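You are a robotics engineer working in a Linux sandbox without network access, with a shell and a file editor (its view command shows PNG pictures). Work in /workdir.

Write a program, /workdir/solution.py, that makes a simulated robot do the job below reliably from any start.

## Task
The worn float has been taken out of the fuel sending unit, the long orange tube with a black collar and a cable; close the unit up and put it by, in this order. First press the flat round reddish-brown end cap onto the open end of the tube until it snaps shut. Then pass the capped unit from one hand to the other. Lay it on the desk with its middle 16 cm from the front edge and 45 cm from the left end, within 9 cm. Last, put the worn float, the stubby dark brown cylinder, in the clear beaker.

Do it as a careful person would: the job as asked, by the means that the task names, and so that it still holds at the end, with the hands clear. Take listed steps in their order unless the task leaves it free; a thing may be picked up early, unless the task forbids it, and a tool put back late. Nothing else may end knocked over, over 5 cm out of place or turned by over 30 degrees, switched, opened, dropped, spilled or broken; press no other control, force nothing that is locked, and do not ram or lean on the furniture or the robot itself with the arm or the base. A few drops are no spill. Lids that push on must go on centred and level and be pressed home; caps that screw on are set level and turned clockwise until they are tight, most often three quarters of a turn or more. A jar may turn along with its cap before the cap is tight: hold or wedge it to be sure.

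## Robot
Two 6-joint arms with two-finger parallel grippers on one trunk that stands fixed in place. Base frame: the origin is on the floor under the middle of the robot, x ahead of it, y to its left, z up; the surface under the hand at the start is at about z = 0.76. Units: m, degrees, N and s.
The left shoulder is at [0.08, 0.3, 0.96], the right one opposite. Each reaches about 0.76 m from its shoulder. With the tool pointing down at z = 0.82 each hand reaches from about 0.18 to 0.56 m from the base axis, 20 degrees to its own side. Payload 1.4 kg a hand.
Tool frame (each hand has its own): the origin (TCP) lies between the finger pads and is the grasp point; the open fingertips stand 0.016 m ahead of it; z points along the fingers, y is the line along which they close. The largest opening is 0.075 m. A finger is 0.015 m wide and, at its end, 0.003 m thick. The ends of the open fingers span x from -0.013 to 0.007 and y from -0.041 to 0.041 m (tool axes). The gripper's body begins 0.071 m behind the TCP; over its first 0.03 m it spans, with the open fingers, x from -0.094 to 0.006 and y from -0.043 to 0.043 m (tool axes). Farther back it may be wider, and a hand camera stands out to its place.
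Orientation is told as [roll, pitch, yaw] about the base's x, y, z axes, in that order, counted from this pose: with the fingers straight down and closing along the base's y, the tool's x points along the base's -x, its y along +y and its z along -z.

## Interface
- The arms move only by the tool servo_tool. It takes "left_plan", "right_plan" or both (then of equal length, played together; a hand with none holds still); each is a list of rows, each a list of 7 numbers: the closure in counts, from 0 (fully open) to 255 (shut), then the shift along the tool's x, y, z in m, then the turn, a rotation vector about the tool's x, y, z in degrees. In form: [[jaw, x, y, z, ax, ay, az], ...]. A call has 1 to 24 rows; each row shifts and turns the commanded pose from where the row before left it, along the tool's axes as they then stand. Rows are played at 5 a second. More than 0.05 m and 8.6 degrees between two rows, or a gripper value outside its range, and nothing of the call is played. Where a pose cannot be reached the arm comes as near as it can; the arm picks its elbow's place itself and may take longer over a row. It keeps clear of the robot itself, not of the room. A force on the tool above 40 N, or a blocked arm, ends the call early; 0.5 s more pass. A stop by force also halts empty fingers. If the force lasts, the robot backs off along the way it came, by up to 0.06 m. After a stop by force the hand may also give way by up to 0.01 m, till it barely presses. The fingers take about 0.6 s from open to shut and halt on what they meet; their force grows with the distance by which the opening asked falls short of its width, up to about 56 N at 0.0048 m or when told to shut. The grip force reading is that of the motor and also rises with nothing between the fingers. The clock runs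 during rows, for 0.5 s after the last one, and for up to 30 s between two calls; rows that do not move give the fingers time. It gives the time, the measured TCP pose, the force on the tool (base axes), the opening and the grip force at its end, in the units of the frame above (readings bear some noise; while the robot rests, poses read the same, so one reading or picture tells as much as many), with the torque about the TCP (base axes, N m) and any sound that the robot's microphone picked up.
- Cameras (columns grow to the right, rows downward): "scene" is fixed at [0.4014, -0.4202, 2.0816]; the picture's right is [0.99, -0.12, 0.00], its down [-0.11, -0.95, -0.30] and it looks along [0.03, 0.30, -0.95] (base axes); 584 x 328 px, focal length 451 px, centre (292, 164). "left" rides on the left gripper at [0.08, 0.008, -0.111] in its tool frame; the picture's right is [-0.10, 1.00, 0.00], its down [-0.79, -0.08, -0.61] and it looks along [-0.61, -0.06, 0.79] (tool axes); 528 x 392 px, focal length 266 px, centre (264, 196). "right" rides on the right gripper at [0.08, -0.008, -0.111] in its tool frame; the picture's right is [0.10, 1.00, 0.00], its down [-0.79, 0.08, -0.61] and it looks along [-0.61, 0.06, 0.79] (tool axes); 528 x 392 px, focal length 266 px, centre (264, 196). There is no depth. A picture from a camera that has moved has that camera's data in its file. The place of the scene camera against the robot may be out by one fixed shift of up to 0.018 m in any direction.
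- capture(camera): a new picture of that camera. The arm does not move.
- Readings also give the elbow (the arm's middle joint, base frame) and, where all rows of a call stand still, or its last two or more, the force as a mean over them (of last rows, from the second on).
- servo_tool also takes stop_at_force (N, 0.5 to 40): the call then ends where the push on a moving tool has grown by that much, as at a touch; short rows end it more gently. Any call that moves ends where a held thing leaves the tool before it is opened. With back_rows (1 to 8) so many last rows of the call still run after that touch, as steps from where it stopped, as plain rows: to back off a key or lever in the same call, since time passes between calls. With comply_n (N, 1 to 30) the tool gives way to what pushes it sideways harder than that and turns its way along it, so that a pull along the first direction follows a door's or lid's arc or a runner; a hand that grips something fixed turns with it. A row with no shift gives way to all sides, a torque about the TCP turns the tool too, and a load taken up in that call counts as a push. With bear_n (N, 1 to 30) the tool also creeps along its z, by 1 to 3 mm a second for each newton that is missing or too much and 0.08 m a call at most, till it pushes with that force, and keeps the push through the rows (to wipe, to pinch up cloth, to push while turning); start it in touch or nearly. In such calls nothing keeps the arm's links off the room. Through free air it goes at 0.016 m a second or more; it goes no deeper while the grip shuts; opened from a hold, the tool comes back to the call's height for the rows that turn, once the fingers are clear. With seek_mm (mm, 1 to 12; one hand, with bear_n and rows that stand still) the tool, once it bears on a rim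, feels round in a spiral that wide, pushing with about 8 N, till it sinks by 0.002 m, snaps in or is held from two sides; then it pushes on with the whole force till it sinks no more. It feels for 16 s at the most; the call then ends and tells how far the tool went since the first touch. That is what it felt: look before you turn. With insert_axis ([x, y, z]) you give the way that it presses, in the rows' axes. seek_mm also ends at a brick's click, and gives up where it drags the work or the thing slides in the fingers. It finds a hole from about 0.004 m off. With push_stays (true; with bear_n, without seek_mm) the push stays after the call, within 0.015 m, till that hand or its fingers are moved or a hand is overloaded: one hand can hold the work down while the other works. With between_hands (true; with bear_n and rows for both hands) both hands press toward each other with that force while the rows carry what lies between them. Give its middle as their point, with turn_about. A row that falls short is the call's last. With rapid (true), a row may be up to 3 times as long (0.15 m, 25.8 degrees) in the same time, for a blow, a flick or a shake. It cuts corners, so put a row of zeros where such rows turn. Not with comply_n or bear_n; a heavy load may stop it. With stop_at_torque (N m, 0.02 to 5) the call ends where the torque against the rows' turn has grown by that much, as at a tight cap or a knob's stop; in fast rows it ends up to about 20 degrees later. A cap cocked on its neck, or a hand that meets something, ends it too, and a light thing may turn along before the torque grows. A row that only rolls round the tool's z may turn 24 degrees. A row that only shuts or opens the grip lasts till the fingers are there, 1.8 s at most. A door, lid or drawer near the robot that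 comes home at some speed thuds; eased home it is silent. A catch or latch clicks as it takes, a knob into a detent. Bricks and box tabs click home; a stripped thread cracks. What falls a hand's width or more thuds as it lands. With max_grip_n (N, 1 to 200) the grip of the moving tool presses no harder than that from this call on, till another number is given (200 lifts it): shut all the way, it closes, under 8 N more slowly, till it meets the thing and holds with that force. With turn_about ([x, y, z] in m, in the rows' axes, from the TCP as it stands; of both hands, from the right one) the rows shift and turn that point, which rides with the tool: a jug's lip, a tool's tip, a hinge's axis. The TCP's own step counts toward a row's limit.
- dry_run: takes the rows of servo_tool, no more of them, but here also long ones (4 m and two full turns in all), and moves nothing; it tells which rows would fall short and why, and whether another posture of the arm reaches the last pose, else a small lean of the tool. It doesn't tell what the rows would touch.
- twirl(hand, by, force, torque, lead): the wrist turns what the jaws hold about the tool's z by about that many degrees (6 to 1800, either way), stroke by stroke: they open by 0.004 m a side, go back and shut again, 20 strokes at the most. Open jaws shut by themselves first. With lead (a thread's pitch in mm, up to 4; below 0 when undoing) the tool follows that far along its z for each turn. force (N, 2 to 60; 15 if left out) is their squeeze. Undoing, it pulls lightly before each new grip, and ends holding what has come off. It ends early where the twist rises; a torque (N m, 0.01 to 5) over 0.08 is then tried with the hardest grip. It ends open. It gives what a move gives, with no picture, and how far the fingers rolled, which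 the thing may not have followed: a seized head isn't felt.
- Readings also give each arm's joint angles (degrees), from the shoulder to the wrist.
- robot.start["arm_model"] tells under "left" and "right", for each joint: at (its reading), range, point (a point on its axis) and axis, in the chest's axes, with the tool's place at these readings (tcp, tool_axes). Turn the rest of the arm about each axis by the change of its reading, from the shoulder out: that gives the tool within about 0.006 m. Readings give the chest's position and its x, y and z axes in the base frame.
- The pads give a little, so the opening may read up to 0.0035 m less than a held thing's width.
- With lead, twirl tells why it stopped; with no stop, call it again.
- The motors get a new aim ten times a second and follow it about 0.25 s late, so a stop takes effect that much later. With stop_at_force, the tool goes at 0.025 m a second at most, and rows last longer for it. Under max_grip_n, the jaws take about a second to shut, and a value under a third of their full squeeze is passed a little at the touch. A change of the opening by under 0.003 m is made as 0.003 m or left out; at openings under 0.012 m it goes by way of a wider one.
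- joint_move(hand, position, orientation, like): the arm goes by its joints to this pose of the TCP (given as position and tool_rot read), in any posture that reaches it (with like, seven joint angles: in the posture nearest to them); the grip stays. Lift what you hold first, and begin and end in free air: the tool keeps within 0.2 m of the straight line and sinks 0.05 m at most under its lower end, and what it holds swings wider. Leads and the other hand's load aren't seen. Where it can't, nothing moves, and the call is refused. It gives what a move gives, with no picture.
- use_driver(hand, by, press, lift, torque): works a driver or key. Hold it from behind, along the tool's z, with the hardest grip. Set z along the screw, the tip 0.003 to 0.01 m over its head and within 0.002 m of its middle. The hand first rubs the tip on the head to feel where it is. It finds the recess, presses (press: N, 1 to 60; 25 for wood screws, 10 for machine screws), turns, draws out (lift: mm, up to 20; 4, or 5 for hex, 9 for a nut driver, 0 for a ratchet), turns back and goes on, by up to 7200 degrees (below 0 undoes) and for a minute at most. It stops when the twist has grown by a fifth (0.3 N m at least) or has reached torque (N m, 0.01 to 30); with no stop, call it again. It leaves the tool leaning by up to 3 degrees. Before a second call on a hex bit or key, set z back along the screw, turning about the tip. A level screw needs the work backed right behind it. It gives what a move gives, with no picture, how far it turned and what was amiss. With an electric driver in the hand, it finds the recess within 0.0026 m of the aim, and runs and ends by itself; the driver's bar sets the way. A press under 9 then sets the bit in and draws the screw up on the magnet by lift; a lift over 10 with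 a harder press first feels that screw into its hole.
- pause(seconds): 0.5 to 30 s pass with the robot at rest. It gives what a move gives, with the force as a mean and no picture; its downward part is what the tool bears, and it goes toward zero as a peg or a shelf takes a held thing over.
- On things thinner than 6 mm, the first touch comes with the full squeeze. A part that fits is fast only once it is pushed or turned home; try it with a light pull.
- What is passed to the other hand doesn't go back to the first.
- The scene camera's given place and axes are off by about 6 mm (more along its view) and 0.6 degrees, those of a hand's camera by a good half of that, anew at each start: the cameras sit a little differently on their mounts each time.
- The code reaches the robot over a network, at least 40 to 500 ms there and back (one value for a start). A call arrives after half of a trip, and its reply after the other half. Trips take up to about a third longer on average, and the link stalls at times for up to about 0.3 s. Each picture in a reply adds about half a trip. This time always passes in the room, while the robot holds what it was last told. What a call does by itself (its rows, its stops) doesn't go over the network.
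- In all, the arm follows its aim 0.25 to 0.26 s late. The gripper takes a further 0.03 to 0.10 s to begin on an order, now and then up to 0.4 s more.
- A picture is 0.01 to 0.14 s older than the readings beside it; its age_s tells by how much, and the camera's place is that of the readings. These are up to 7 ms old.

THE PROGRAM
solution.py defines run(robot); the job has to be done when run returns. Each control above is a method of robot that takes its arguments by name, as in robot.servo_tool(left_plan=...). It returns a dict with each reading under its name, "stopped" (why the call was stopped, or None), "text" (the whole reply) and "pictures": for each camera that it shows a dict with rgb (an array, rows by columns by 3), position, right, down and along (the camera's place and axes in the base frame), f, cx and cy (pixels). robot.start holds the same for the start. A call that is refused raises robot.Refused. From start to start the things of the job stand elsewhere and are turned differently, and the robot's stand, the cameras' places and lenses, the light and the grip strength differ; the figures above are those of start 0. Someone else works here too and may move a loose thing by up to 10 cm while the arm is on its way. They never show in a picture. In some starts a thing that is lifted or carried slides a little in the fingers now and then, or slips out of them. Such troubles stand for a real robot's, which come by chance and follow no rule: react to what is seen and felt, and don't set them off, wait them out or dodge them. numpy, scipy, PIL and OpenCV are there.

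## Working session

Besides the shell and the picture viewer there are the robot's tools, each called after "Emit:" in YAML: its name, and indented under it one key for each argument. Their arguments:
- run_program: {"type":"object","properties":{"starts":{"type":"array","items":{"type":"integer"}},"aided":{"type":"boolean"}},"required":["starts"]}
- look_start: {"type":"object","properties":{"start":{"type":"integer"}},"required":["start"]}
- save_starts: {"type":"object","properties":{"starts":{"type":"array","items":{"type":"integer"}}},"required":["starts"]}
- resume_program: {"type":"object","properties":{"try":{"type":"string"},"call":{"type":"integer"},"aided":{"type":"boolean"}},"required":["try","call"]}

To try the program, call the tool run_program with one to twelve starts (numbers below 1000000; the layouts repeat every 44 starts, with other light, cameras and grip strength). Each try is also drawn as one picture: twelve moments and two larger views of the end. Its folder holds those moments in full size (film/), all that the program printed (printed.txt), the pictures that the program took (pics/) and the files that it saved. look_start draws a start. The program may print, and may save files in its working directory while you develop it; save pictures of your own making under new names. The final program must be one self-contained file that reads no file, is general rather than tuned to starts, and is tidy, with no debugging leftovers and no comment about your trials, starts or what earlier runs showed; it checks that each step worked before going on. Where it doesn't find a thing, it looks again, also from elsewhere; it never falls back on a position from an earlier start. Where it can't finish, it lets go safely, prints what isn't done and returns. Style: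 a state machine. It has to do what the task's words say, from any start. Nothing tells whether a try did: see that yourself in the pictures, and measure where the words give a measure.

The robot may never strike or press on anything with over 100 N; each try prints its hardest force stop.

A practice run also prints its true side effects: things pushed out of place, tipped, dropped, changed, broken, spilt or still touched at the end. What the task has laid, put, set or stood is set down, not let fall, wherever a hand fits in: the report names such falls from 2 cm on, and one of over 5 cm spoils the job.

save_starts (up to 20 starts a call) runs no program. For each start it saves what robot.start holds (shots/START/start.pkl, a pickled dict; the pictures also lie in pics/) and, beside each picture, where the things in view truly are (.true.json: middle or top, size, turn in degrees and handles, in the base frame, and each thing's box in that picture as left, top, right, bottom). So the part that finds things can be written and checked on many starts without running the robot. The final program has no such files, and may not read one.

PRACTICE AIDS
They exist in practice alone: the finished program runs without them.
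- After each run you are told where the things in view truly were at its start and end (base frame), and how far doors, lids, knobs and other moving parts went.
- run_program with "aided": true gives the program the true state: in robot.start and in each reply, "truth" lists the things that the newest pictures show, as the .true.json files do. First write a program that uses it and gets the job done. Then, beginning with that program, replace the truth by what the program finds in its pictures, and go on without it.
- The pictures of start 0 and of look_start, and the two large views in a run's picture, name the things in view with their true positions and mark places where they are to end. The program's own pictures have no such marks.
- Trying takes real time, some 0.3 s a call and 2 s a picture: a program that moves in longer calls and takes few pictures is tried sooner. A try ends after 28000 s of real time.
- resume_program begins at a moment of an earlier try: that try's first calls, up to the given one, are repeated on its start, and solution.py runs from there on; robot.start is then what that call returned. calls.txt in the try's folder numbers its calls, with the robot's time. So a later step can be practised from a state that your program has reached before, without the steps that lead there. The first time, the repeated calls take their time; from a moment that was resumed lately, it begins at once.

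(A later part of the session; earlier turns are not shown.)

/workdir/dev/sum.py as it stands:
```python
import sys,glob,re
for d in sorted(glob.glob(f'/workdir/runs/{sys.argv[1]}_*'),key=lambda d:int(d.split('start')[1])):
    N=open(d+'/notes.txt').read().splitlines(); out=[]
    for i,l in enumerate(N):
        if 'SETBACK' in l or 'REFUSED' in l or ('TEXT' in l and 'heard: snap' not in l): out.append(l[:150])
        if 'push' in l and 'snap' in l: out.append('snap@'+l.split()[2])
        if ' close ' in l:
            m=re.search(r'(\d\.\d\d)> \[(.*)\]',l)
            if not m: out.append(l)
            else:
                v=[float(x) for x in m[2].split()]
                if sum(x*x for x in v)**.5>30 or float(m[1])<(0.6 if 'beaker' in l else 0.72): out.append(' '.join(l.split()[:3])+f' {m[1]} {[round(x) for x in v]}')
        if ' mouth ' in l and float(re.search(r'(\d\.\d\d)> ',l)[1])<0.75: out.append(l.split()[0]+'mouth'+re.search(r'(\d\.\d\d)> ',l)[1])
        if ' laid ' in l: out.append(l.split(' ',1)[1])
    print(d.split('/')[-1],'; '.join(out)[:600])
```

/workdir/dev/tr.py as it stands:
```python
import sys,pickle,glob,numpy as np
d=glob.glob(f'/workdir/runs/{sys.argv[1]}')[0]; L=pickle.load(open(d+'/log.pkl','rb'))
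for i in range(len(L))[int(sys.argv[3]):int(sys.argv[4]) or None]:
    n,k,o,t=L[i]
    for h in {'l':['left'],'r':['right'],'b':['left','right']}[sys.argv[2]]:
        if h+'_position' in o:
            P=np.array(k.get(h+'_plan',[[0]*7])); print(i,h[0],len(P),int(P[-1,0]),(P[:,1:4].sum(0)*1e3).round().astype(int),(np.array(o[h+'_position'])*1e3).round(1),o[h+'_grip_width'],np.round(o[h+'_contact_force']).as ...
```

Emit:
run_program:
  starts: [35,36,37,38,39,40,41,42,43,30]

```text
start 35: the program ran to its end; ended at 180 s after 138 calls; force stops 0; side effects: none; picture: runs/042_start35/film.png
truly, at the start (base frame, m): fuel sending unit middle [0.468, 0.192, 0.794], turned -160.0 degrees; desk front top [0.452, -0.315, 0.76], turned -90.0 degrees; old sender float middle [0.367, -0.138, 0.775], turned -137.0 degrees; lab beaker middle [0.42, -0.232, 0.807], turned 28.0 degrees; sender connector middle [0.37, 0.153, 0.767], turned 67.0 degrees; connector latch middle [0.353, 0.143, 0.767], turned to -0.0 degrees (shut 0.0, open 14.0); sender cable middle [0.529, 0.108, 0.782]; sender end cap middle [0.453, -0.065, 0.765], turned -90.0 degrees; fuse holder cap middle [0.694, -0.288, 0.821], turned -90.0 degrees; tester switch middle [0.694, -0.248, 0.814], turned to -10.0 degrees (shut -10.0, open 10.0); fuel gauge tester middle [0.723, -0.236, 0.795], turned -90.0 degrees; one amp fuse middle [0.712, -0.356, 0.767], turned -95.0 degrees; five amp fuse middle [0.711, -0.38, 0.767], turned -85.0 degrees; fuse dish middle [0.712, -0.381, 0.77], turned -90.0 degrees; one amp fuse middle [0.716, -0.368, 0.767], turned -90.0 degrees; fifteen amp fuse middle [0.716, -0.392, 0.767], turned -95.0 degrees
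truly, at the end (base frame, m): fuel sending unit middle [0.474, 0.011, 0.794], turned 179.0 degrees; desk front top [0.452, -0.315, 0.76], turned -90.0 degrees; old sender float middle [0.415, -0.236, 0.78], turned -146.0 degrees; lab beaker middle [0.419, -0.23, 0.807], turned 33.0 degrees
truly, parts that move: connector latch turns from 0 (shut) to 14 (open) degrees: -0 at the start, -0 to -0 on the way, -0 at the end; tester switch turns from -10 (shut) to 10 (open) degrees: -10 at the start, -10 to -10 on the way, -10 at the end; multimeter dial turns from 0 (shut) to 135 (open) degrees: 0 at the start, 0 to 0 on the way, 0 at the end; fuel gauge needle turns from 0 (shut) to 100 (open) degrees: -0 at the start, -0 to -0 on the way, -0 at the end; caliper slider slides from 0 (shut) to 150 (open) mm: 0 at the start, 0 to 0 on the way, 0 at the end; keyboard tray slides from 0 (shut) to 280 (open) mm: 0 at the start, 0 to 0 on the way, 0 at the end

start 36: the program ran to its end; ended at 369 s after 276 calls; force stops 0; side effects: sender was dropped, not set down; fuel sending unit was let fall 10 cm into its place; picture: runs/042_start36/film.png
truly, at the start (base frame, m): fuel sending unit middle [0.43, 0.219, 0.794], turned -156.0 degrees; desk front top [0.443, -0.288, 0.76], turned -87.0 degrees; old sender float middle [0.333, -0.167, 0.775], turned -75.0 degrees; lab beaker middle [0.558, -0.271, 0.807], turned -97.0 degrees; sender connector middle [0.334, 0.174, 0.767], turned 70.0 degrees; connector latch middle [0.318, 0.163, 0.767], turned to -0.0 degrees (shut 0.0, open 14.0); sender cable middle [0.495, 0.139, 0.782]; sender end cap middle [0.43, -0.039, 0.765], turned -87.0 degrees; fuse holder cap middle [0.683, -0.247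, 0.821], turned -87.0 degrees; tester switch middle [0.681, -0.207, 0.814], turned to -10.0 degrees (shut -10.0, open 10.0); fuse dish middle [0.706, -0.339, 0.77], turned -87.0 degrees; fuel gauge tester middle [0.709, -0.194, 0.795], turned -87.0 degrees; test probe middle [0.593, -0.018, 0.768], turned 111.0 degrees; test probe middle [0.619, -0.025, 0.768], turned 107.0 degrees; tester battery middle [0.749, -0.147, 0.796], turned -87.0 degrees; black lead plug middle [0.687, 0.027, 0.797], turned -67.0 degrees
truly, at the end (base frame, m): fuel sending unit middle [0.356, 0.102, 0.792], turned -138.0 degrees; desk front top [0.443, -0.288, 0.76], turned -87.0 degrees; old sender float middle [0.333, -0.167, 0.775], turned -75.0 degrees; lab beaker middle [0.558, -0.271, 0.807], turned -97.0 degrees
truly, parts that move: connector latch turns from 0 (shut) to 14 (open) degrees: -0 at the start, -0 to -0 on the way, -0 at the end; tester switch turns from -10 (shut) to 10 (open) degrees: -10 at the start, -10 to -10 on the way, -10 at the end; multimeter dial turns from 0 (shut) to 135 (open) degrees: 0 at the start, 0 to 0 on the way, 0 at the end; fuel gauge needle turns from 0 (shut) to 100 (open) degrees: -0 at the start, -0 to -0 on the way, -0 at the end; caliper slider slides from 0 (shut) to 150 (open) mm: 0 at the start, 0 to 0 on the way, 0 at the end
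hand_over: a move was stopped (stopped in row 1 (right hand): the held thing left the tool; the commanded pose is now the measured one)
hand_over: a move was stopped (stopped in row 6 (right hand): the held thing left the tool; the commanded pose is now the measured one)
take_unit: a pose was out of reach
take_unit: a pose was out of reach
take_unit: a pose was out of reach
recover: a pose was out of reach
recover: a pose was out of reach
recover: a pose was out of reach
recover: a pose was out of reach
recover: a pose was out of reach
recover: a pose was out of reach
recover: a pose was out of reach
recover: a pose was out of reach
Not done: lay the unit at its place
Not done: put the float in the beaker

start 37: the program ran to its end; ended at 215 s after 182 calls; force stops 0; side effects: none; picture: runs/042_start37/film.png
truly, at the start (base frame, m): fuel sending unit middle [0.509, 0.133, 0.794], turned -165.0 degrees; desk front top [0.443, -0.37, 0.76], turned -96.0 degrees; old sender float middle [0.355, -0.227, 0.775], turned -10.0 degrees; lab beaker middle [0.523, -0.283, 0.807], turned -148.0 degrees; sender end cap middle [0.469, -0.121, 0.765], turned -96.0 degrees; sender connector middle [0.407, 0.104, 0.767], turned 61.0 degrees; connector latch middle [0.39, 0.096, 0.767], turned to -0.0 degrees (shut 0.0, open 14.0); test probe middle [0.633, -0.126, 0.768], turned 102.0 degrees; sender cable middle [0.561, 0.045, 0.782]; fuel gauge tester middle [0.721, -0.317, 0.795], turned -96.0 degrees; test probe middle [0.658, -0.137, 0.768], turned 98.0 degrees; black lead plug middle [0.733, -0.096, 0.797], turned -76.0 degrees; multimeter dial middle [0.786, -0.098, 0.801], turned to 0.0 degrees (shut 0.0, open 135.0)
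truly, at the end (base frame, m): fuel sending unit middle [0.521, -0.032, 0.795], turned 105.0 degrees; desk front top [0.443, -0.37, 0.76], turned -96.0 degrees; old sender float middle [0.525, -0.276, 0.779], turned -23.0 degrees; lab beaker middle [0.523, -0.283, 0.807], turned -148.0 degrees
truly, parts that move: connector latch turns from 0 (shut) to 14 (open) degrees: -0 at the start, -0 to -0 on the way, -0 at the end; multimeter dial turns from 0 (shut) to 135 (open) degrees: 0 at the start, 0 to 0 on the way, 0 at the end; tester switch turns from -10 (shut) to 10 (open) degrees: -10 at the start, -10 to -10 on the way, -10 at the end; monitor power key slides from 0 (shut) to 1 (open) mm: -0 at the start, -0 to -0 on the way, -0 at the end; keyboard tray slides from 0 (shut) to 280 (open) mm: 0 at the start, 0 to 0 on the way, 0 at the end
press_cap: the cap did not snap shut

start 38: the program ran to its end; ended at 488 s after 326 calls; force stops 0; side effects: none; picture: runs/042_start38/film.png
truly, at the start (base frame, m): fuel sending unit middle [0.49, 0.23, 0.794], turned -153.0 degrees; desk front top [0.532, -0.275, 0.76], turned -84.0 degrees; old sender float middle [0.525, -0.096, 0.775], turned 176.0 degrees; lab beaker middle [0.507, -0.2, 0.807], turned 17.0 degrees; sender connector middle [0.397, 0.18, 0.767], turned 73.0 degrees; connector latch middle [0.381, 0.169, 0.767], turned to -0.0 degrees (shut 0.0, open 14.0); sender cable middle [0.559, 0.154, 0.782]; sender end cap middle [0.504, -0.027, 0.765], turned -84.0 degrees; keyboard tray middle [0.607, -0.146, 0.648], slid to 0.0 (shut 0.0, open 0.28); fuse holder cap middle [0.769, -0.22, 0.821], turned -84.0 degrees; tester switch middle [0.765, -0.18, 0.814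], turned to -10.0 degrees (shut -10.0, open 10.0); test probe middle [0.666, 0.003, 0.768], turned 114.0 degrees; fuse dish middle [0.798, -0.311, 0.77], turned -84.0 degrees; fuel gauge tester middle [0.792, -0.166, 0.795], turned -84.0 degrees; test probe middle [0.692, -0.003, 0.768], turned 110.0 degrees; black lead plug middle [0.757, 0.054, 0.797], turned -64.0 degrees
truly, at the end (base frame, m): fuel sending unit middle [0.515, 0.058, 0.794], turned 118.0 degrees; desk front top [0.532, -0.275, 0.76], turned -84.0 degrees; old sender float middle [0.53, -0.097, 0.775], turned 176.0 degrees; lab beaker middle [0.507, -0.2, 0.807], turned 17.0 degrees
truly, parts that move: connector latch turns from 0 (shut) to 14 (open) degrees: -0 at the start, -0 to -0 on the way, -0 at the end; keyboard tray slides from 0 (shut) to 280 (open) mm: 0 at the start, 0 to 0 on the way, 0 at the end; tester switch turns from -10 (shut) to 10 (open) degrees: -10 at the start, -10 to -10 on the way, -10 at the end; multimeter dial turns from 0 (shut) to 135 (open) degrees: 0 at the start, 0 to 0 on the way, 0 at the end; caliper slider slides from 0 (shut) to 150 (open) mm: 0 at the start, 0 to 0 on the way, 0 at the end
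put_float: the beaker is nowhere within reach
put_float: the beaker is nowhere within reach
put_float: the beaker is nowhere within reach
put_float: the beaker is nowhere within reach
put_float: the beaker is nowhere within reach
put_float: the beaker is nowhere within reach
put_float: the beaker is nowhere within reach
put_float: the beaker is nowhere within reach
Not done: put the float in the beaker

start 39: the program ran to its end; ended at 185 s after 137 calls; force stops 0; side effects: none; picture: runs/042_start39/film.png
truly, at the start (base frame, m): fuel sending unit middle [0.48, 0.184, 0.794], turned -166.0 degrees; desk front top [0.408, -0.318, 0.76], turned -97.0 degrees; old sender float middle [0.315, -0.107, 0.775], turned -4.0 degrees; lab beaker middle [0.431, -0.145, 0.807], turned 176.0 degrees; sender connector middle [0.378, 0.156, 0.767], turned 60.0 degrees; connector latch middle [0.36, 0.148, 0.767], turned to -0.0 degrees (shut 0.0, open 14.0); fuse holder cap middle [0.652, -0.318, 0.821], turned -97.0 degrees; sender cable middle [0.531, 0.095, 0.782]; sender end cap middle [0.437, -0.07, 0.765], turned -97.0 degrees; tester switch middle [0.656, -0.278, 0.814], turned to -10.0 degrees (shut -10.0, open 10.0); fuel gauge tester middle [0.686, -0.27, 0.795], turned -97.0 degrees; one amp fuse middle [0.662, -0.387, 0.767], turned -102.0 degrees; fuse dish middle [0.659, -0.412, 0.77], turned -97.0 degrees; test probe middle [0.601, -0.077, 0.768], turned 101.0 degrees; test probe middle [0.625, -0.088, 0.768], turned 97.0 degrees; tester battery middle [0.733, -0.23, 0.796], turned -97.0 degrees
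truly, at the end (base frame, m): fuel sending unit middle [0.483, 0.023, 0.795], turned 133.0 degrees; desk front top [0.408, -0.318, 0.76], turned -97.0 degrees; old sender float middle [0.365, -0.142, 0.779], turned 60.0 degrees; lab beaker middle [0.364, -0.15, 0.807], turned 175.0 degrees
truly, parts that move: connector latch turns from 0 (shut) to 14 (open) degrees: -0 at the start, -0 to -0 on the way, -0 at the end; tester switch turns from -10 (shut) to 10 (open) degrees: -10 at the start, -10 to -10 on the way, -10 at the end; multimeter dial turns from 0 (shut) to 135 (open) degrees: 0 at the start, 0 to 0 on the way, 0 at the end; monitor power key slides from 0 (shut) to 1 (open) mm: -0 at the start, -0 to -0 on the way, -0 at the end; keyboard tray slides from 0 (shut) to 280 (open) mm: 0 at the start, 0 to 0 on the way, 0 at the end

start 40: the program ran to its end; ended at 184 s after 129 calls; force stops 0; side effects: none; picture: runs/042_start40/film.png
truly, at the start (base frame, m): fuel sending unit middle [0.489, 0.231, 0.794], turned -153.0 degrees; desk front top [0.531, -0.275, 0.76], turned -84.0 degrees; old sender float middle [0.458, -0.188, 0.775], turned 4.0 degrees; lab beaker middle [0.55, -0.214, 0.807], turned -18.0 degrees; sender connector middle [0.396, 0.18, 0.767], turned 73.0 degrees; connector latch middle [0.38, 0.169, 0.767], turned to -0.0 degrees (shut 0.0, open 14.0); sender cable middle [0.559, 0.155, 0.782]; sender end cap middle [0.504, -0.026, 0.765], turned -84.0 degrees; keyboard tray middle [0.607, -0.146, 0.648], slid to 0.0 (shut 0.0, open 0.28); fuse holder cap middle [0.769, -0.22, 0.821], turned -84.0 degrees; tester switch middle [0.764, -0.18, 0.814], turned to -10.0 degrees (shut -10.0,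 open 10.0); test probe middle [0.665, 0.003, 0.768], turned 114.0 degrees; fuse dish middle [0.797, -0.311, 0.77], turned -84.0 degrees; fuel gauge tester middle [0.791, -0.165, 0.795], turned -84.0 degrees; smoked five amp fuse middle [0.799, -0.333, 0.767], turned -84.0 degrees; test probe middle [0.692, -0.002, 0.768], turned 110.0 degrees
truly, at the end (base frame, m): fuel sending unit middle [0.508, 0.099, 0.792], turned 105.0 degrees; desk front top [0.531, -0.275, 0.76], turned -84.0 degrees; old sender float middle [0.553, -0.214, 0.779], turned 15.0 degrees; lab beaker middle [0.55, -0.214, 0.807], turned -18.0 degrees
truly, parts that move: connector latch turns from 0 (shut) to 14 (open) degrees: -0 at the start, -0 to -0 on the way, -0 at the end; keyboard tray slides from 0 (shut) to 280 (open) mm: 0 at the start, 0 to 0 on the way, 0 at the end; tester switch turns from -10 (shut) to 10 (open) degrees: -10 at the start, -10 to -10 on the way, -10 at the end; multimeter dial turns from 0 (shut) to 135 (open) degrees: 0 at the start, 0 to 0 on the way, 0 at the end

start 41: the program ran to its end; ended at 165 s after 127 calls; force stops 0; side effects: none; picture: runs/042_start41/film.png
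truly, at the start (base frame, m): fuel sending unit middle [0.512, 0.218, 0.794], turned -163.0 degrees; desk front top [0.464, -0.287, 0.76], turned -94.0 degrees; old sender float middle [0.387, -0.075, 0.775], turned 170.0 degrees; lab beaker middle [0.445, -0.268, 0.807], turned 60.0 degrees; sender connector middle [0.412, 0.184, 0.767], turned 63.0 degrees; connector latch middle [0.394, 0.176, 0.767], turned to -0.0 degrees (shut 0.0, open 14.0); sender cable middle [0.567, 0.131, 0.782]; sender end cap middle [0.481, -0.038, 0.765], turned -94.0 degrees; fuse holder cap middle [0.707, -0.276, 0.821], turned -94.0 degrees; tester switch middle [0.71, -0.235, 0.814], turned to -10.0 degrees (shut -10.0, open 10.0); fuse dish middle [0.719, -0.37, 0.77], turned -94.0 degrees; smoked five amp fuse middle [0.717, -0.392, 0.767], turned -94.0 degrees; fuel gauge tester middle [0.739, -0.226, 0.795], turned -94.0 degrees; test probe middle [0.645, -0.037, 0.768], turned 104.0 degrees; test probe middle [0.67, -0.047, 0.768], turned 100.0 degrees; tester battery middle [0.785, -0.184, 0.796], turned -94.0 degrees
truly, at the end (base frame, m): fuel sending unit middle [0.507, 0.051, 0.794], turned 115.0 degrees; desk front top [0.464, -0.287, 0.76], turned -94.0 degrees; old sender float middle [0.44, -0.279, 0.779], turned 108.0 degrees; lab beaker middle [0.446, -0.267, 0.807], turned 60.0 degrees
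truly, parts that move: connector latch turns from 0 (shut) to 14 (open) degrees: -0 at the start, -0 to -0 on the way, -0 at the end; tester switch turns from -10 (shut) to 10 (open) degrees: -10 at the start, -10 to -10 on the way, -10 at the end; multimeter dial turns from 0 (shut) to 135 (open) degrees: 0 at the start, 0 to 0 on the way, 0 at the end; fuel gauge needle turns from 0 (shut) to 100 (open) degrees: -0 at the start, -0 to -0 on the way, -0 at the end; keyboard tray slides from 0 (shut) to 280 (open) mm: 0 at the start, 0 to 0 on the way, 0 at the end

start 42: the program ran to its end; ended at 170 s after 127 calls; force stops 0; side effects: none; picture: runs/042_start42/film.png
truly, at the start (base frame, m): fuel sending unit middle [0.44, 0.229, 0.794], turned -162.0 degrees; desk front top [0.406, -0.276, 0.76], turned -92.0 degrees; old sender float middle [0.32, -0.086, 0.775], turned -85.0 degrees; lab beaker middle [0.314, -0.2, 0.807], turned 77.0 degrees; sender connector middle [0.341, 0.194, 0.767], turned 64.0 degrees; connector latch middle [0.324, 0.185, 0.767], turned to -0.0 degrees (shut 0.0, open 14.0); sender cable middle [0.498, 0.144, 0.782]; fuse holder cap middle [0.648, -0.259, 0.821], turned -92.0 degrees; tester switch middle [0.65, -0.218, 0.814], turned to -10.0 degrees (shut -10.0, open 10.0); fuse dish middle [0.663, -0.352, 0.77], turned -92.0 degrees; sender end cap middle [0.416, -0.027, 0.765], turned -92.0 degrees; fuel gauge tester middle [0.679, -0.208, 0.795], turned -92.0 degrees; test probe middle [0.58, -0.022, 0.768], turned 105.0 degrees; tester battery middle [0.723, -0.165, 0.796], turned -92.0 degrees; test probe middle [0.605, -0.031, 0.768], turned 101.0 degrees; soldering iron middle [0.767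, -0.522, 0.8], turned -2.0 degrees
truly, at the end (base frame, m): fuel sending unit middle [0.453, 0.067, 0.795], turned 100.0 degrees; desk front top [0.406, -0.276, 0.76], turned -92.0 degrees; old sender float middle [0.311, -0.186, 0.779], turned -89.0 degrees; lab beaker middle [0.313, -0.201, 0.807], turned 77.0 degrees
truly, parts that move: connector latch turns from 0 (shut) to 14 (open) degrees: -0 at the start, -0 to -0 on the way, -0 at the end; tester switch turns from -10 (shut) to 10 (open) degrees: -10 at the start, -10 to -10 on the way, -10 at the end; multimeter dial turns from 0 (shut) to 135 (open) degrees: 0 at the start, 0 to 0 on the way, 0 at the end; fuel gauge needle turns from 0 (shut) to 100 (open) degrees: -0 at the start, -0 to -0 on the way, -0 at the end; caliper slider slides from 0 (shut) to 150 (open) mm: 0 at the start, 0 to 0 on the way, 0 at the end; keyboard tray slides from 0 (shut) to 280 (open) mm: 0 at the start, 0 to 0 on the way, 0 at the end

start 43: the program ran to its end; ended at 238 s after 148 calls; force stops 0; side effects: none; picture: runs/042_start43/film.png
truly, at the start (base frame, m): fuel sending unit middle [0.414, 0.215, 0.794], turned -159.0 degrees; desk front top [0.405, -0.292, 0.76], turned -90.0 degrees; old sender float middle [0.327, -0.079, 0.775], turned -1.0 degrees; lab beaker middle [0.43, -0.146, 0.807], turned 177.0 degrees; sender connector middle [0.317, 0.174, 0.767], turned 67.0 degrees; connector latch middle [0.3, 0.165, 0.767], turned to -0.0 degrees (shut 0.0, open 14.0); sender cable middle [0.476, 0.133, 0.782]; fuse holder cap middle [0.646, -0.262, 0.821], turned -90.0 degrees; tester switch middle [0.646, -0.221, 0.814], turned to -10.0 degrees (shut -10.0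, open 10.0); sender end cap middle [0.403, -0.042, 0.765], turned -90.0 degrees; one amp fuse middle [0.665, -0.33, 0.767], turned -95.0 degrees; five amp fuse middle [0.665, -0.354, 0.767], turned -85.0 degrees; fuse dish middle [0.665, -0.355, 0.77], turned -90.0 degrees; fuel gauge tester middle [0.674, -0.21, 0.795], turned -90.0 degrees; one amp fuse middle [0.669, -0.342, 0.767], turned -90.0 degrees; smoked five amp fuse middle [0.665, -0.378, 0.767], turned -90.0 degrees
truly, at the end (base frame, m): fuel sending unit middle [0.412, 0.058, 0.794], turned -160.0 degrees; desk front top [0.405, -0.292, 0.76], turned -90.0 degrees; old sender float middle [0.436, -0.144, 0.78], turned 15.0 degrees; lab beaker middle [0.428, -0.146, 0.807], turned 180.0 degrees
truly, parts that move: connector latch turns from 0 (shut) to 14 (open) degrees: -0 at the start, -0 to -0 on the way, -0 at the end; tester switch turns from -10 (shut) to 10 (open) degrees: -10 at the start, -10 to -10 on the way, -10 at the end; multimeter dial turns from 0 (shut) to 135 (open) degrees: 0 at the start, 0 to 0 on the way, 0 at the end; monitor power key slides from 0 (shut) to 1 (open) mm: -0 at the start, -0 to -0 on the way, -0 at the end; caliper slider slides from 0 (shut) to 150 (open) mm: 0 at the start, 0 to 0 on the way, 0 at the end

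start 30: the program ran to its end; ended at 196 s after 154 calls; force stops 0; side effects: none; picture: runs/042_start30/film.png
truly, at the start (base frame, m): fuel sending unit middle [0.49, 0.201, 0.794], turned -158.0 degrees; desk front top [0.49, -0.306, 0.76], turned -88.0 degrees; old sender float middle [0.383, -0.149, 0.775], turned -153.0 degrees; lab beaker middle [0.5, -0.186, 0.807], turned -121.0 degrees; sender connector middle [0.394, 0.158, 0.767], turned 68.0 degrees; connector latch middle [0.377, 0.149, 0.767], turned to -0.0 degrees (shut 0.0, open 14.0); sender cable middle [0.553, 0.12, 0.782]; sender end cap middle [0.484, -0.056, 0.765], turned -88.0 degrees; fuse holder cap middle [0.732, -0.272, 0.821], turned -88.0 degrees; tester switch middle [0.731, -0.231, 0.814], turned to -10.0 degrees (shut -10.0, open 10.0); fuel gauge tester middle [0.759, -0.219, 0.795], turned -88.0 degrees; fuse dish middle [0.752, -0.364, 0.77], turned -88.0 degrees; smoked five amp fuse middle [0.753, -0.387, 0.767], turned -88.0 degrees; test probe middle [0.647, -0.04, 0.768], turned 109.0 degrees; test probe middle [0.673, -0.048, 0.768], turned 105.0 degrees; tester battery middle [0.8, -0.173, 0.796], turned -88.0 degrees
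truly, at the end (base frame, m): fuel sending unit middle [0.517, 0.056, 0.795], turned 121.0 degrees; desk front top [0.49, -0.306, 0.76], turned -88.0 degrees; old sender float middle [0.488, -0.19, 0.779], turned -164.0 degrees; lab beaker middle [0.499, -0.187, 0.807], turned -121.0 degrees
truly, parts that move: connector latch turns from 0 (shut) to 14 (open) degrees: -0 at the start, -0 to -0 on the way, -0 at the end; tester switch turns from -10 (shut) to 10 (open) degrees: -10 at the start, -10 to -10 on the way, -10 at the end; multimeter dial turns from 0 (shut) to 135 (open) degrees: 0 at the start, 0 to 0 on the way, 0 at the end; keyboard tray slides from 0 (shut) to 280 (open) mm: 0 at the start, 0 to 0 on the way, 0 at the end
press_cap: the cap did not snap shut
```

```bash
cd /workdir && python3 dev/sum.py 042; python3 dev/pc.py '041*' '042*'
```

```text
042_start30 [58]mouth0.55; [73] SETBACK the cap did not snap shut; snap@15; laid [ 3.6 9.3 31.9]; laid [ 3.6 9.3 31.9]
042_start35 [51]mouth0.60; [55]mouth0.74; [63]mouth0.69; [65]mouth0.71; snap@15; laid [ -7.3 -19.4 30.3]; laid [ -7.3 -19.4 30.2]
042_start36 snap@18; [112] TEXT ['heard: thud', 'stopped in row 1 (right hand): the held thing left the tool; the commanded pose is now the measured one']; [113] SETBACK a move was stopped (stopped in row 1 (right hand): the held thing left the tool; the commanded pose is now the measured one); [136] TEXT ['the left forearm leant on something, up to 9 N']; [154] TEXT ['heard: thud, thud', 'stopped in row 6 (right hand): the held thing left the tool; the commanded pose is now the measured one']; [155] SETBACK a move was stopped (stopped in row 6 (right hand): the held thing left the tool; the commanded pos
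042_start37 [56]mouth0.64; [64]mouth0.63; [70]mouth0.71; [92] SETBACK the cap did not snap shut; snap@15; laid [12. -4.5 36.5]; laid [12. -4.5 36.5]
042_start38 snap@21; laid [ 6. -15.5 37.2]; [121] close beaker None None; [125] close beaker None None; [131] close beaker None None; [135] close beaker None None; [139] close beaker None None; [141] SETBACK the beaker is nowhere within reach; [149] close beaker None None; [155] close beaker None None; [159] close beaker None None; [163] close beaker None None; [165] SETBACK the beaker is nowhere within reach; [173] close beaker None None; [179] close beaker None None; [183] close beaker None None; [187] close beaker None None; [189] SETBACK the beaker is nowhere within reach; [197] close beaker None None
042_start39 [51]mouth0.71; snap@18; laid [ 3.4 0.1 32.1]; laid [ 3.3 0.1 32.1]
042_start40 [56]mouth0.57; snap@18; laid [-20.9 22.2 31.8]; [105] close float 0.67 [1, 0, 0]; laid [-21.2 22.1 32.7]
042_start41 [53]mouth0.45; snap@18; laid [-12. -4.4 32.1]; laid [-11.9 -4.3 32.1]
042_start42 [10] close cap 0.83 [8, 27, 12]; snap@15; laid [ 6.5 -1.7 31.5]; laid [ 3.9 -2. 31.1]
042_start43 [10] close cap 0.89 [20, -27, -9]; [27] close unit 0.94 [32, -9, 2]; snap@18; laid [-21.8 4.3 31.3]; [121] close float 0.96 [22, -25, -16]; laid [-21.6 4.3 31. ]
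-0.1 ok   042_42 54 [ 0.5 -3.2] [-0.3 -0.4] 0.84
0.1 ok   042_37 109 [ 0.5 -4.2] [ 0.3 -0.5] 0.88
0.2 ok   041_33 59 [ 4.2 -3.3] [-0.6 -1.3] 0.8
0.2 ok   042_36 86 [ 0.9 -2.3] [ 0.2 -2.7] 0.86
0.2 FAIL 042_37 80 [-3.  -3.8] [-0.8 -0.9] 1.0
0.3 ok   042_40 59 [ 0.5 -2.8] [-0.9 -0. ] 0.88
0.3 ok   042_43 76 [ 1.4 -3. ] [-1.5 -4.1] 0.79
0.4 ok   042_30 85 [ 1.  -5.1] [ 0.1 -1. ] 0.75
0.4 ok   042_38 62 [-0.5 -3.2] [ 0.4 -0.3] 1.0
0.4 ok   042_39 58 [-0.5 -3.4] [-0.3 -1.2] 0.9
0.5 ok   042_41 56 [-1.7 -2.1] [-0.7 -0.6] 0.94
0.9 ok   042_35 68 [ 1.1 -3.4] [-1.6 -2.1] 0.91
2.0 FAIL 042_30 61 [ 0.9 -3.1] [-0.8 -1.9] 0.72
```

```bash
cd /workdir && awk -F'[][]' '$2>=92 && $2<=175' runs/042_start36/notes.txt | grep -v STATE | cut -c1-170; python3 dev/tr.py 042_start36 r 106 113;  python3 dev/tr.py 042_start36 l 109 113; python3 dev/tr.py 042_start36 r 150 155; ls runs/042_start36/film
```

```text
[95] capped <[358.7 71. 997.8] [ 0.466 0.755 -0.462] 0.82> <[356. 65.5 996.4] [ 0.489 0.776 -0.399] 0.62>
[97] unit in left 0.0429 <[-59. -0.9 -1.2] [ 0.999 0.002 -0.033] 0.47> was <[-57.3 -0.5 6.4] [ 0.977 -0.001 -0.213] 0.63>
[97] pass [0.46 0.068 0.957] [0.412 0.066 0.958]
[102] unit in left 0.0429 <[-58.6 -0.9 -1.3] [ 1. 0. -0.026] 0.54> was <[-59. -0.9 -1.2] [ 0.999 0.002 -0.033] 0.47>
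[104] unit by right 0.09 <[517.2 92.4 963.9] [-0.997 -0.064 -0.047] 0.64> [-2.9 9.2 9.9]
[106] unit by right 0.045 <[515.6 93.6 965.5] [-0.927 -0.368 0.069] 0.60> [-1.6 1.2 1.7]
[112] TEXT ['heard: thud', 'stopped in row 1 (right hand): the held thing left the tool; the commanded pose is now the measured one']
[113] SETBACK a move was stopped (stopped in row 1 (right hand): the held thing left the tool; the commanded pose is now the measured one)
[123] close unit <[513.1 31.4 802. ] [-0.994 0.053 -0.098] 0.81> [ 9. -9.3 3.5]
[126] close unit <[508.2 31.8 801.2] [-0.993 0.047 -0.113] 0.84> [-4.9 0.4 -0.8]
[128] close unit <[506.8 33.7 801.4] [-0.993 0.045 -0.113] 0.84> [-1.4 1.8 0.2]
[134] unit in left 0.0431 <[-55.3 -0.2 8.6] [ 0.975 -0.005 -0.22 ] 0.72> was <[-55.4 0.2 7.9] [ 0.977 -0.001 -0.214] 0.84>
[135] unit in left 0.0431 <[-55.3 -0.2 8.6] [ 0.975 -0.005 -0.22 ] 0.72> was <[-55.3 -0.2 8.6] [ 0.975 -0.005 -0.22 ] 0.72>
[135] pass [0.463 0.068 0.957] [0.412 0.066 0.958]
[136] TEXT ['the left forearm leant on something, up to 9 N']
[140] unit in left 0.0431 <[-55.6 -0. 8.8] [ 0.975 -0.003 -0.223] 0.75> was <[-55.3 -0.2 8.6] [ 0.975 -0.005 -0.22 ] 0.72>
[143] unit by right 0.09 <[517. 85.4 961.7] [-0.998 -0.06 -0.037] 0.69> [-2. 5.6 7.8]
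[146] unit by right 0.045 <[517.7 88.3 963.7] [-0.929 -0.364 0.063] 0.59> [0.7 2.9 2. ]
[154] TEXT ['heard: thud, thud', 'stopped in row 6 (right hand): the held thing left the tool; the commanded pose is now the measured one']
[155] SETBACK a move was stopped (stopped in row 6 (right hand): the held thing left the tool; the commanded pose is now the measured one)
[164] TEXT ['right hand out of reach, approached as far as the arm can: row 19 (row 19: the arm would meet the other arm; short by 0.029 m and 4.0 degrees)']
[167] TEXT ['right hand out of reach, approached as far as the arm can: row 11 (row 11: the arm would meet the other arm; short by 0.017 m and 3.0 degrees)']
[170] TEXT ['right hand out of reach, approached as far as the arm can: row 12 (row 12: the arm would meet the other arm; short by 0.017 m and 3.0 degrees)']
[171] SETBACK a pose was out of reach
107 r 6 0 [-20   3  10] [411.9  58.1 968.9] 0.075 [-8 -3  1] [28 32 95  6 36 49]
108 r 1 0 [-3  3  0] [414.5  57.6 970.8] 0.075 [-5 -2  0] [27 32 94  6 36 49]
109 r 1 255 [0 0 0] [415.4  55.8 968.3] 0.042 [-3 -2  0] [27 32 94  7 36 49]
110 r 1 255 [0 0 0] [414.7  56.4 968.2] 0.0414 [-4 -2  0] [27 32 94  7 36 49]
111 r 7 255 [ 0 17 -5] [414.7  56.8 969.4] 0.0412 [ 3  2 -1] [27 32 94  7 36 49]
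112 r 1 0 [0 0 0] [415.1  56.6 971.4] 0.0 [0 0 0] [27 32 94  6 36 49]
109 l 1 0 [0 0 0] [463.   70.5 952.3] 0.0429 [ 4  1 -4] [14 31 84 42 51 35]
110 l 1 0 [0 0 0] [463.   70.5 952.3] 0.0429 [ 5  0 -4] [14 31 84 42 51 35]
111 l 7 255 [-1 20  9] [463.2  72.1 951.1] 0.0429 [ 3  0 -1] [14 31 83 42 52 35]
112 l 1 0 [0 0 0] [462.4  77.4 945.6] 0.0749 [ 1 -1  0] [14 31 83 43 54 34]
150 r 1 255 [0 0 0] [419.3  54.4 965.6] 0.0416 [-5 -2  0] [27 33 94  6 35 49]
151 r 1 255 [0 0 0] [419.   54.8 965.7] 0.041 [-1  0 -1] [27 33 94  6 35 49]
152 r 7 255 [ 3 -4  1] [418.8  54.6 965. ] 0.041 [ 1 -1  0] [27 33 94  6 35 49]
153 r 1 0 [0 0 0] [419.   54.2 963.7] 0.0409 [1 0 1] [27 33 94  6 36 49]
154 r 1 0 [0 0 0] [419.4  54.4 963.6] 0.0 [0 0 0] [27 33 94  6 36 49]
00_0s.png
01_18s.png
02_35s.png
03_63s.png
04_86s.png
05_109s.png
06_135s.png
07_161s.png
08_201s.png
09_243s.png
10_305s.png
11_369s.png
```

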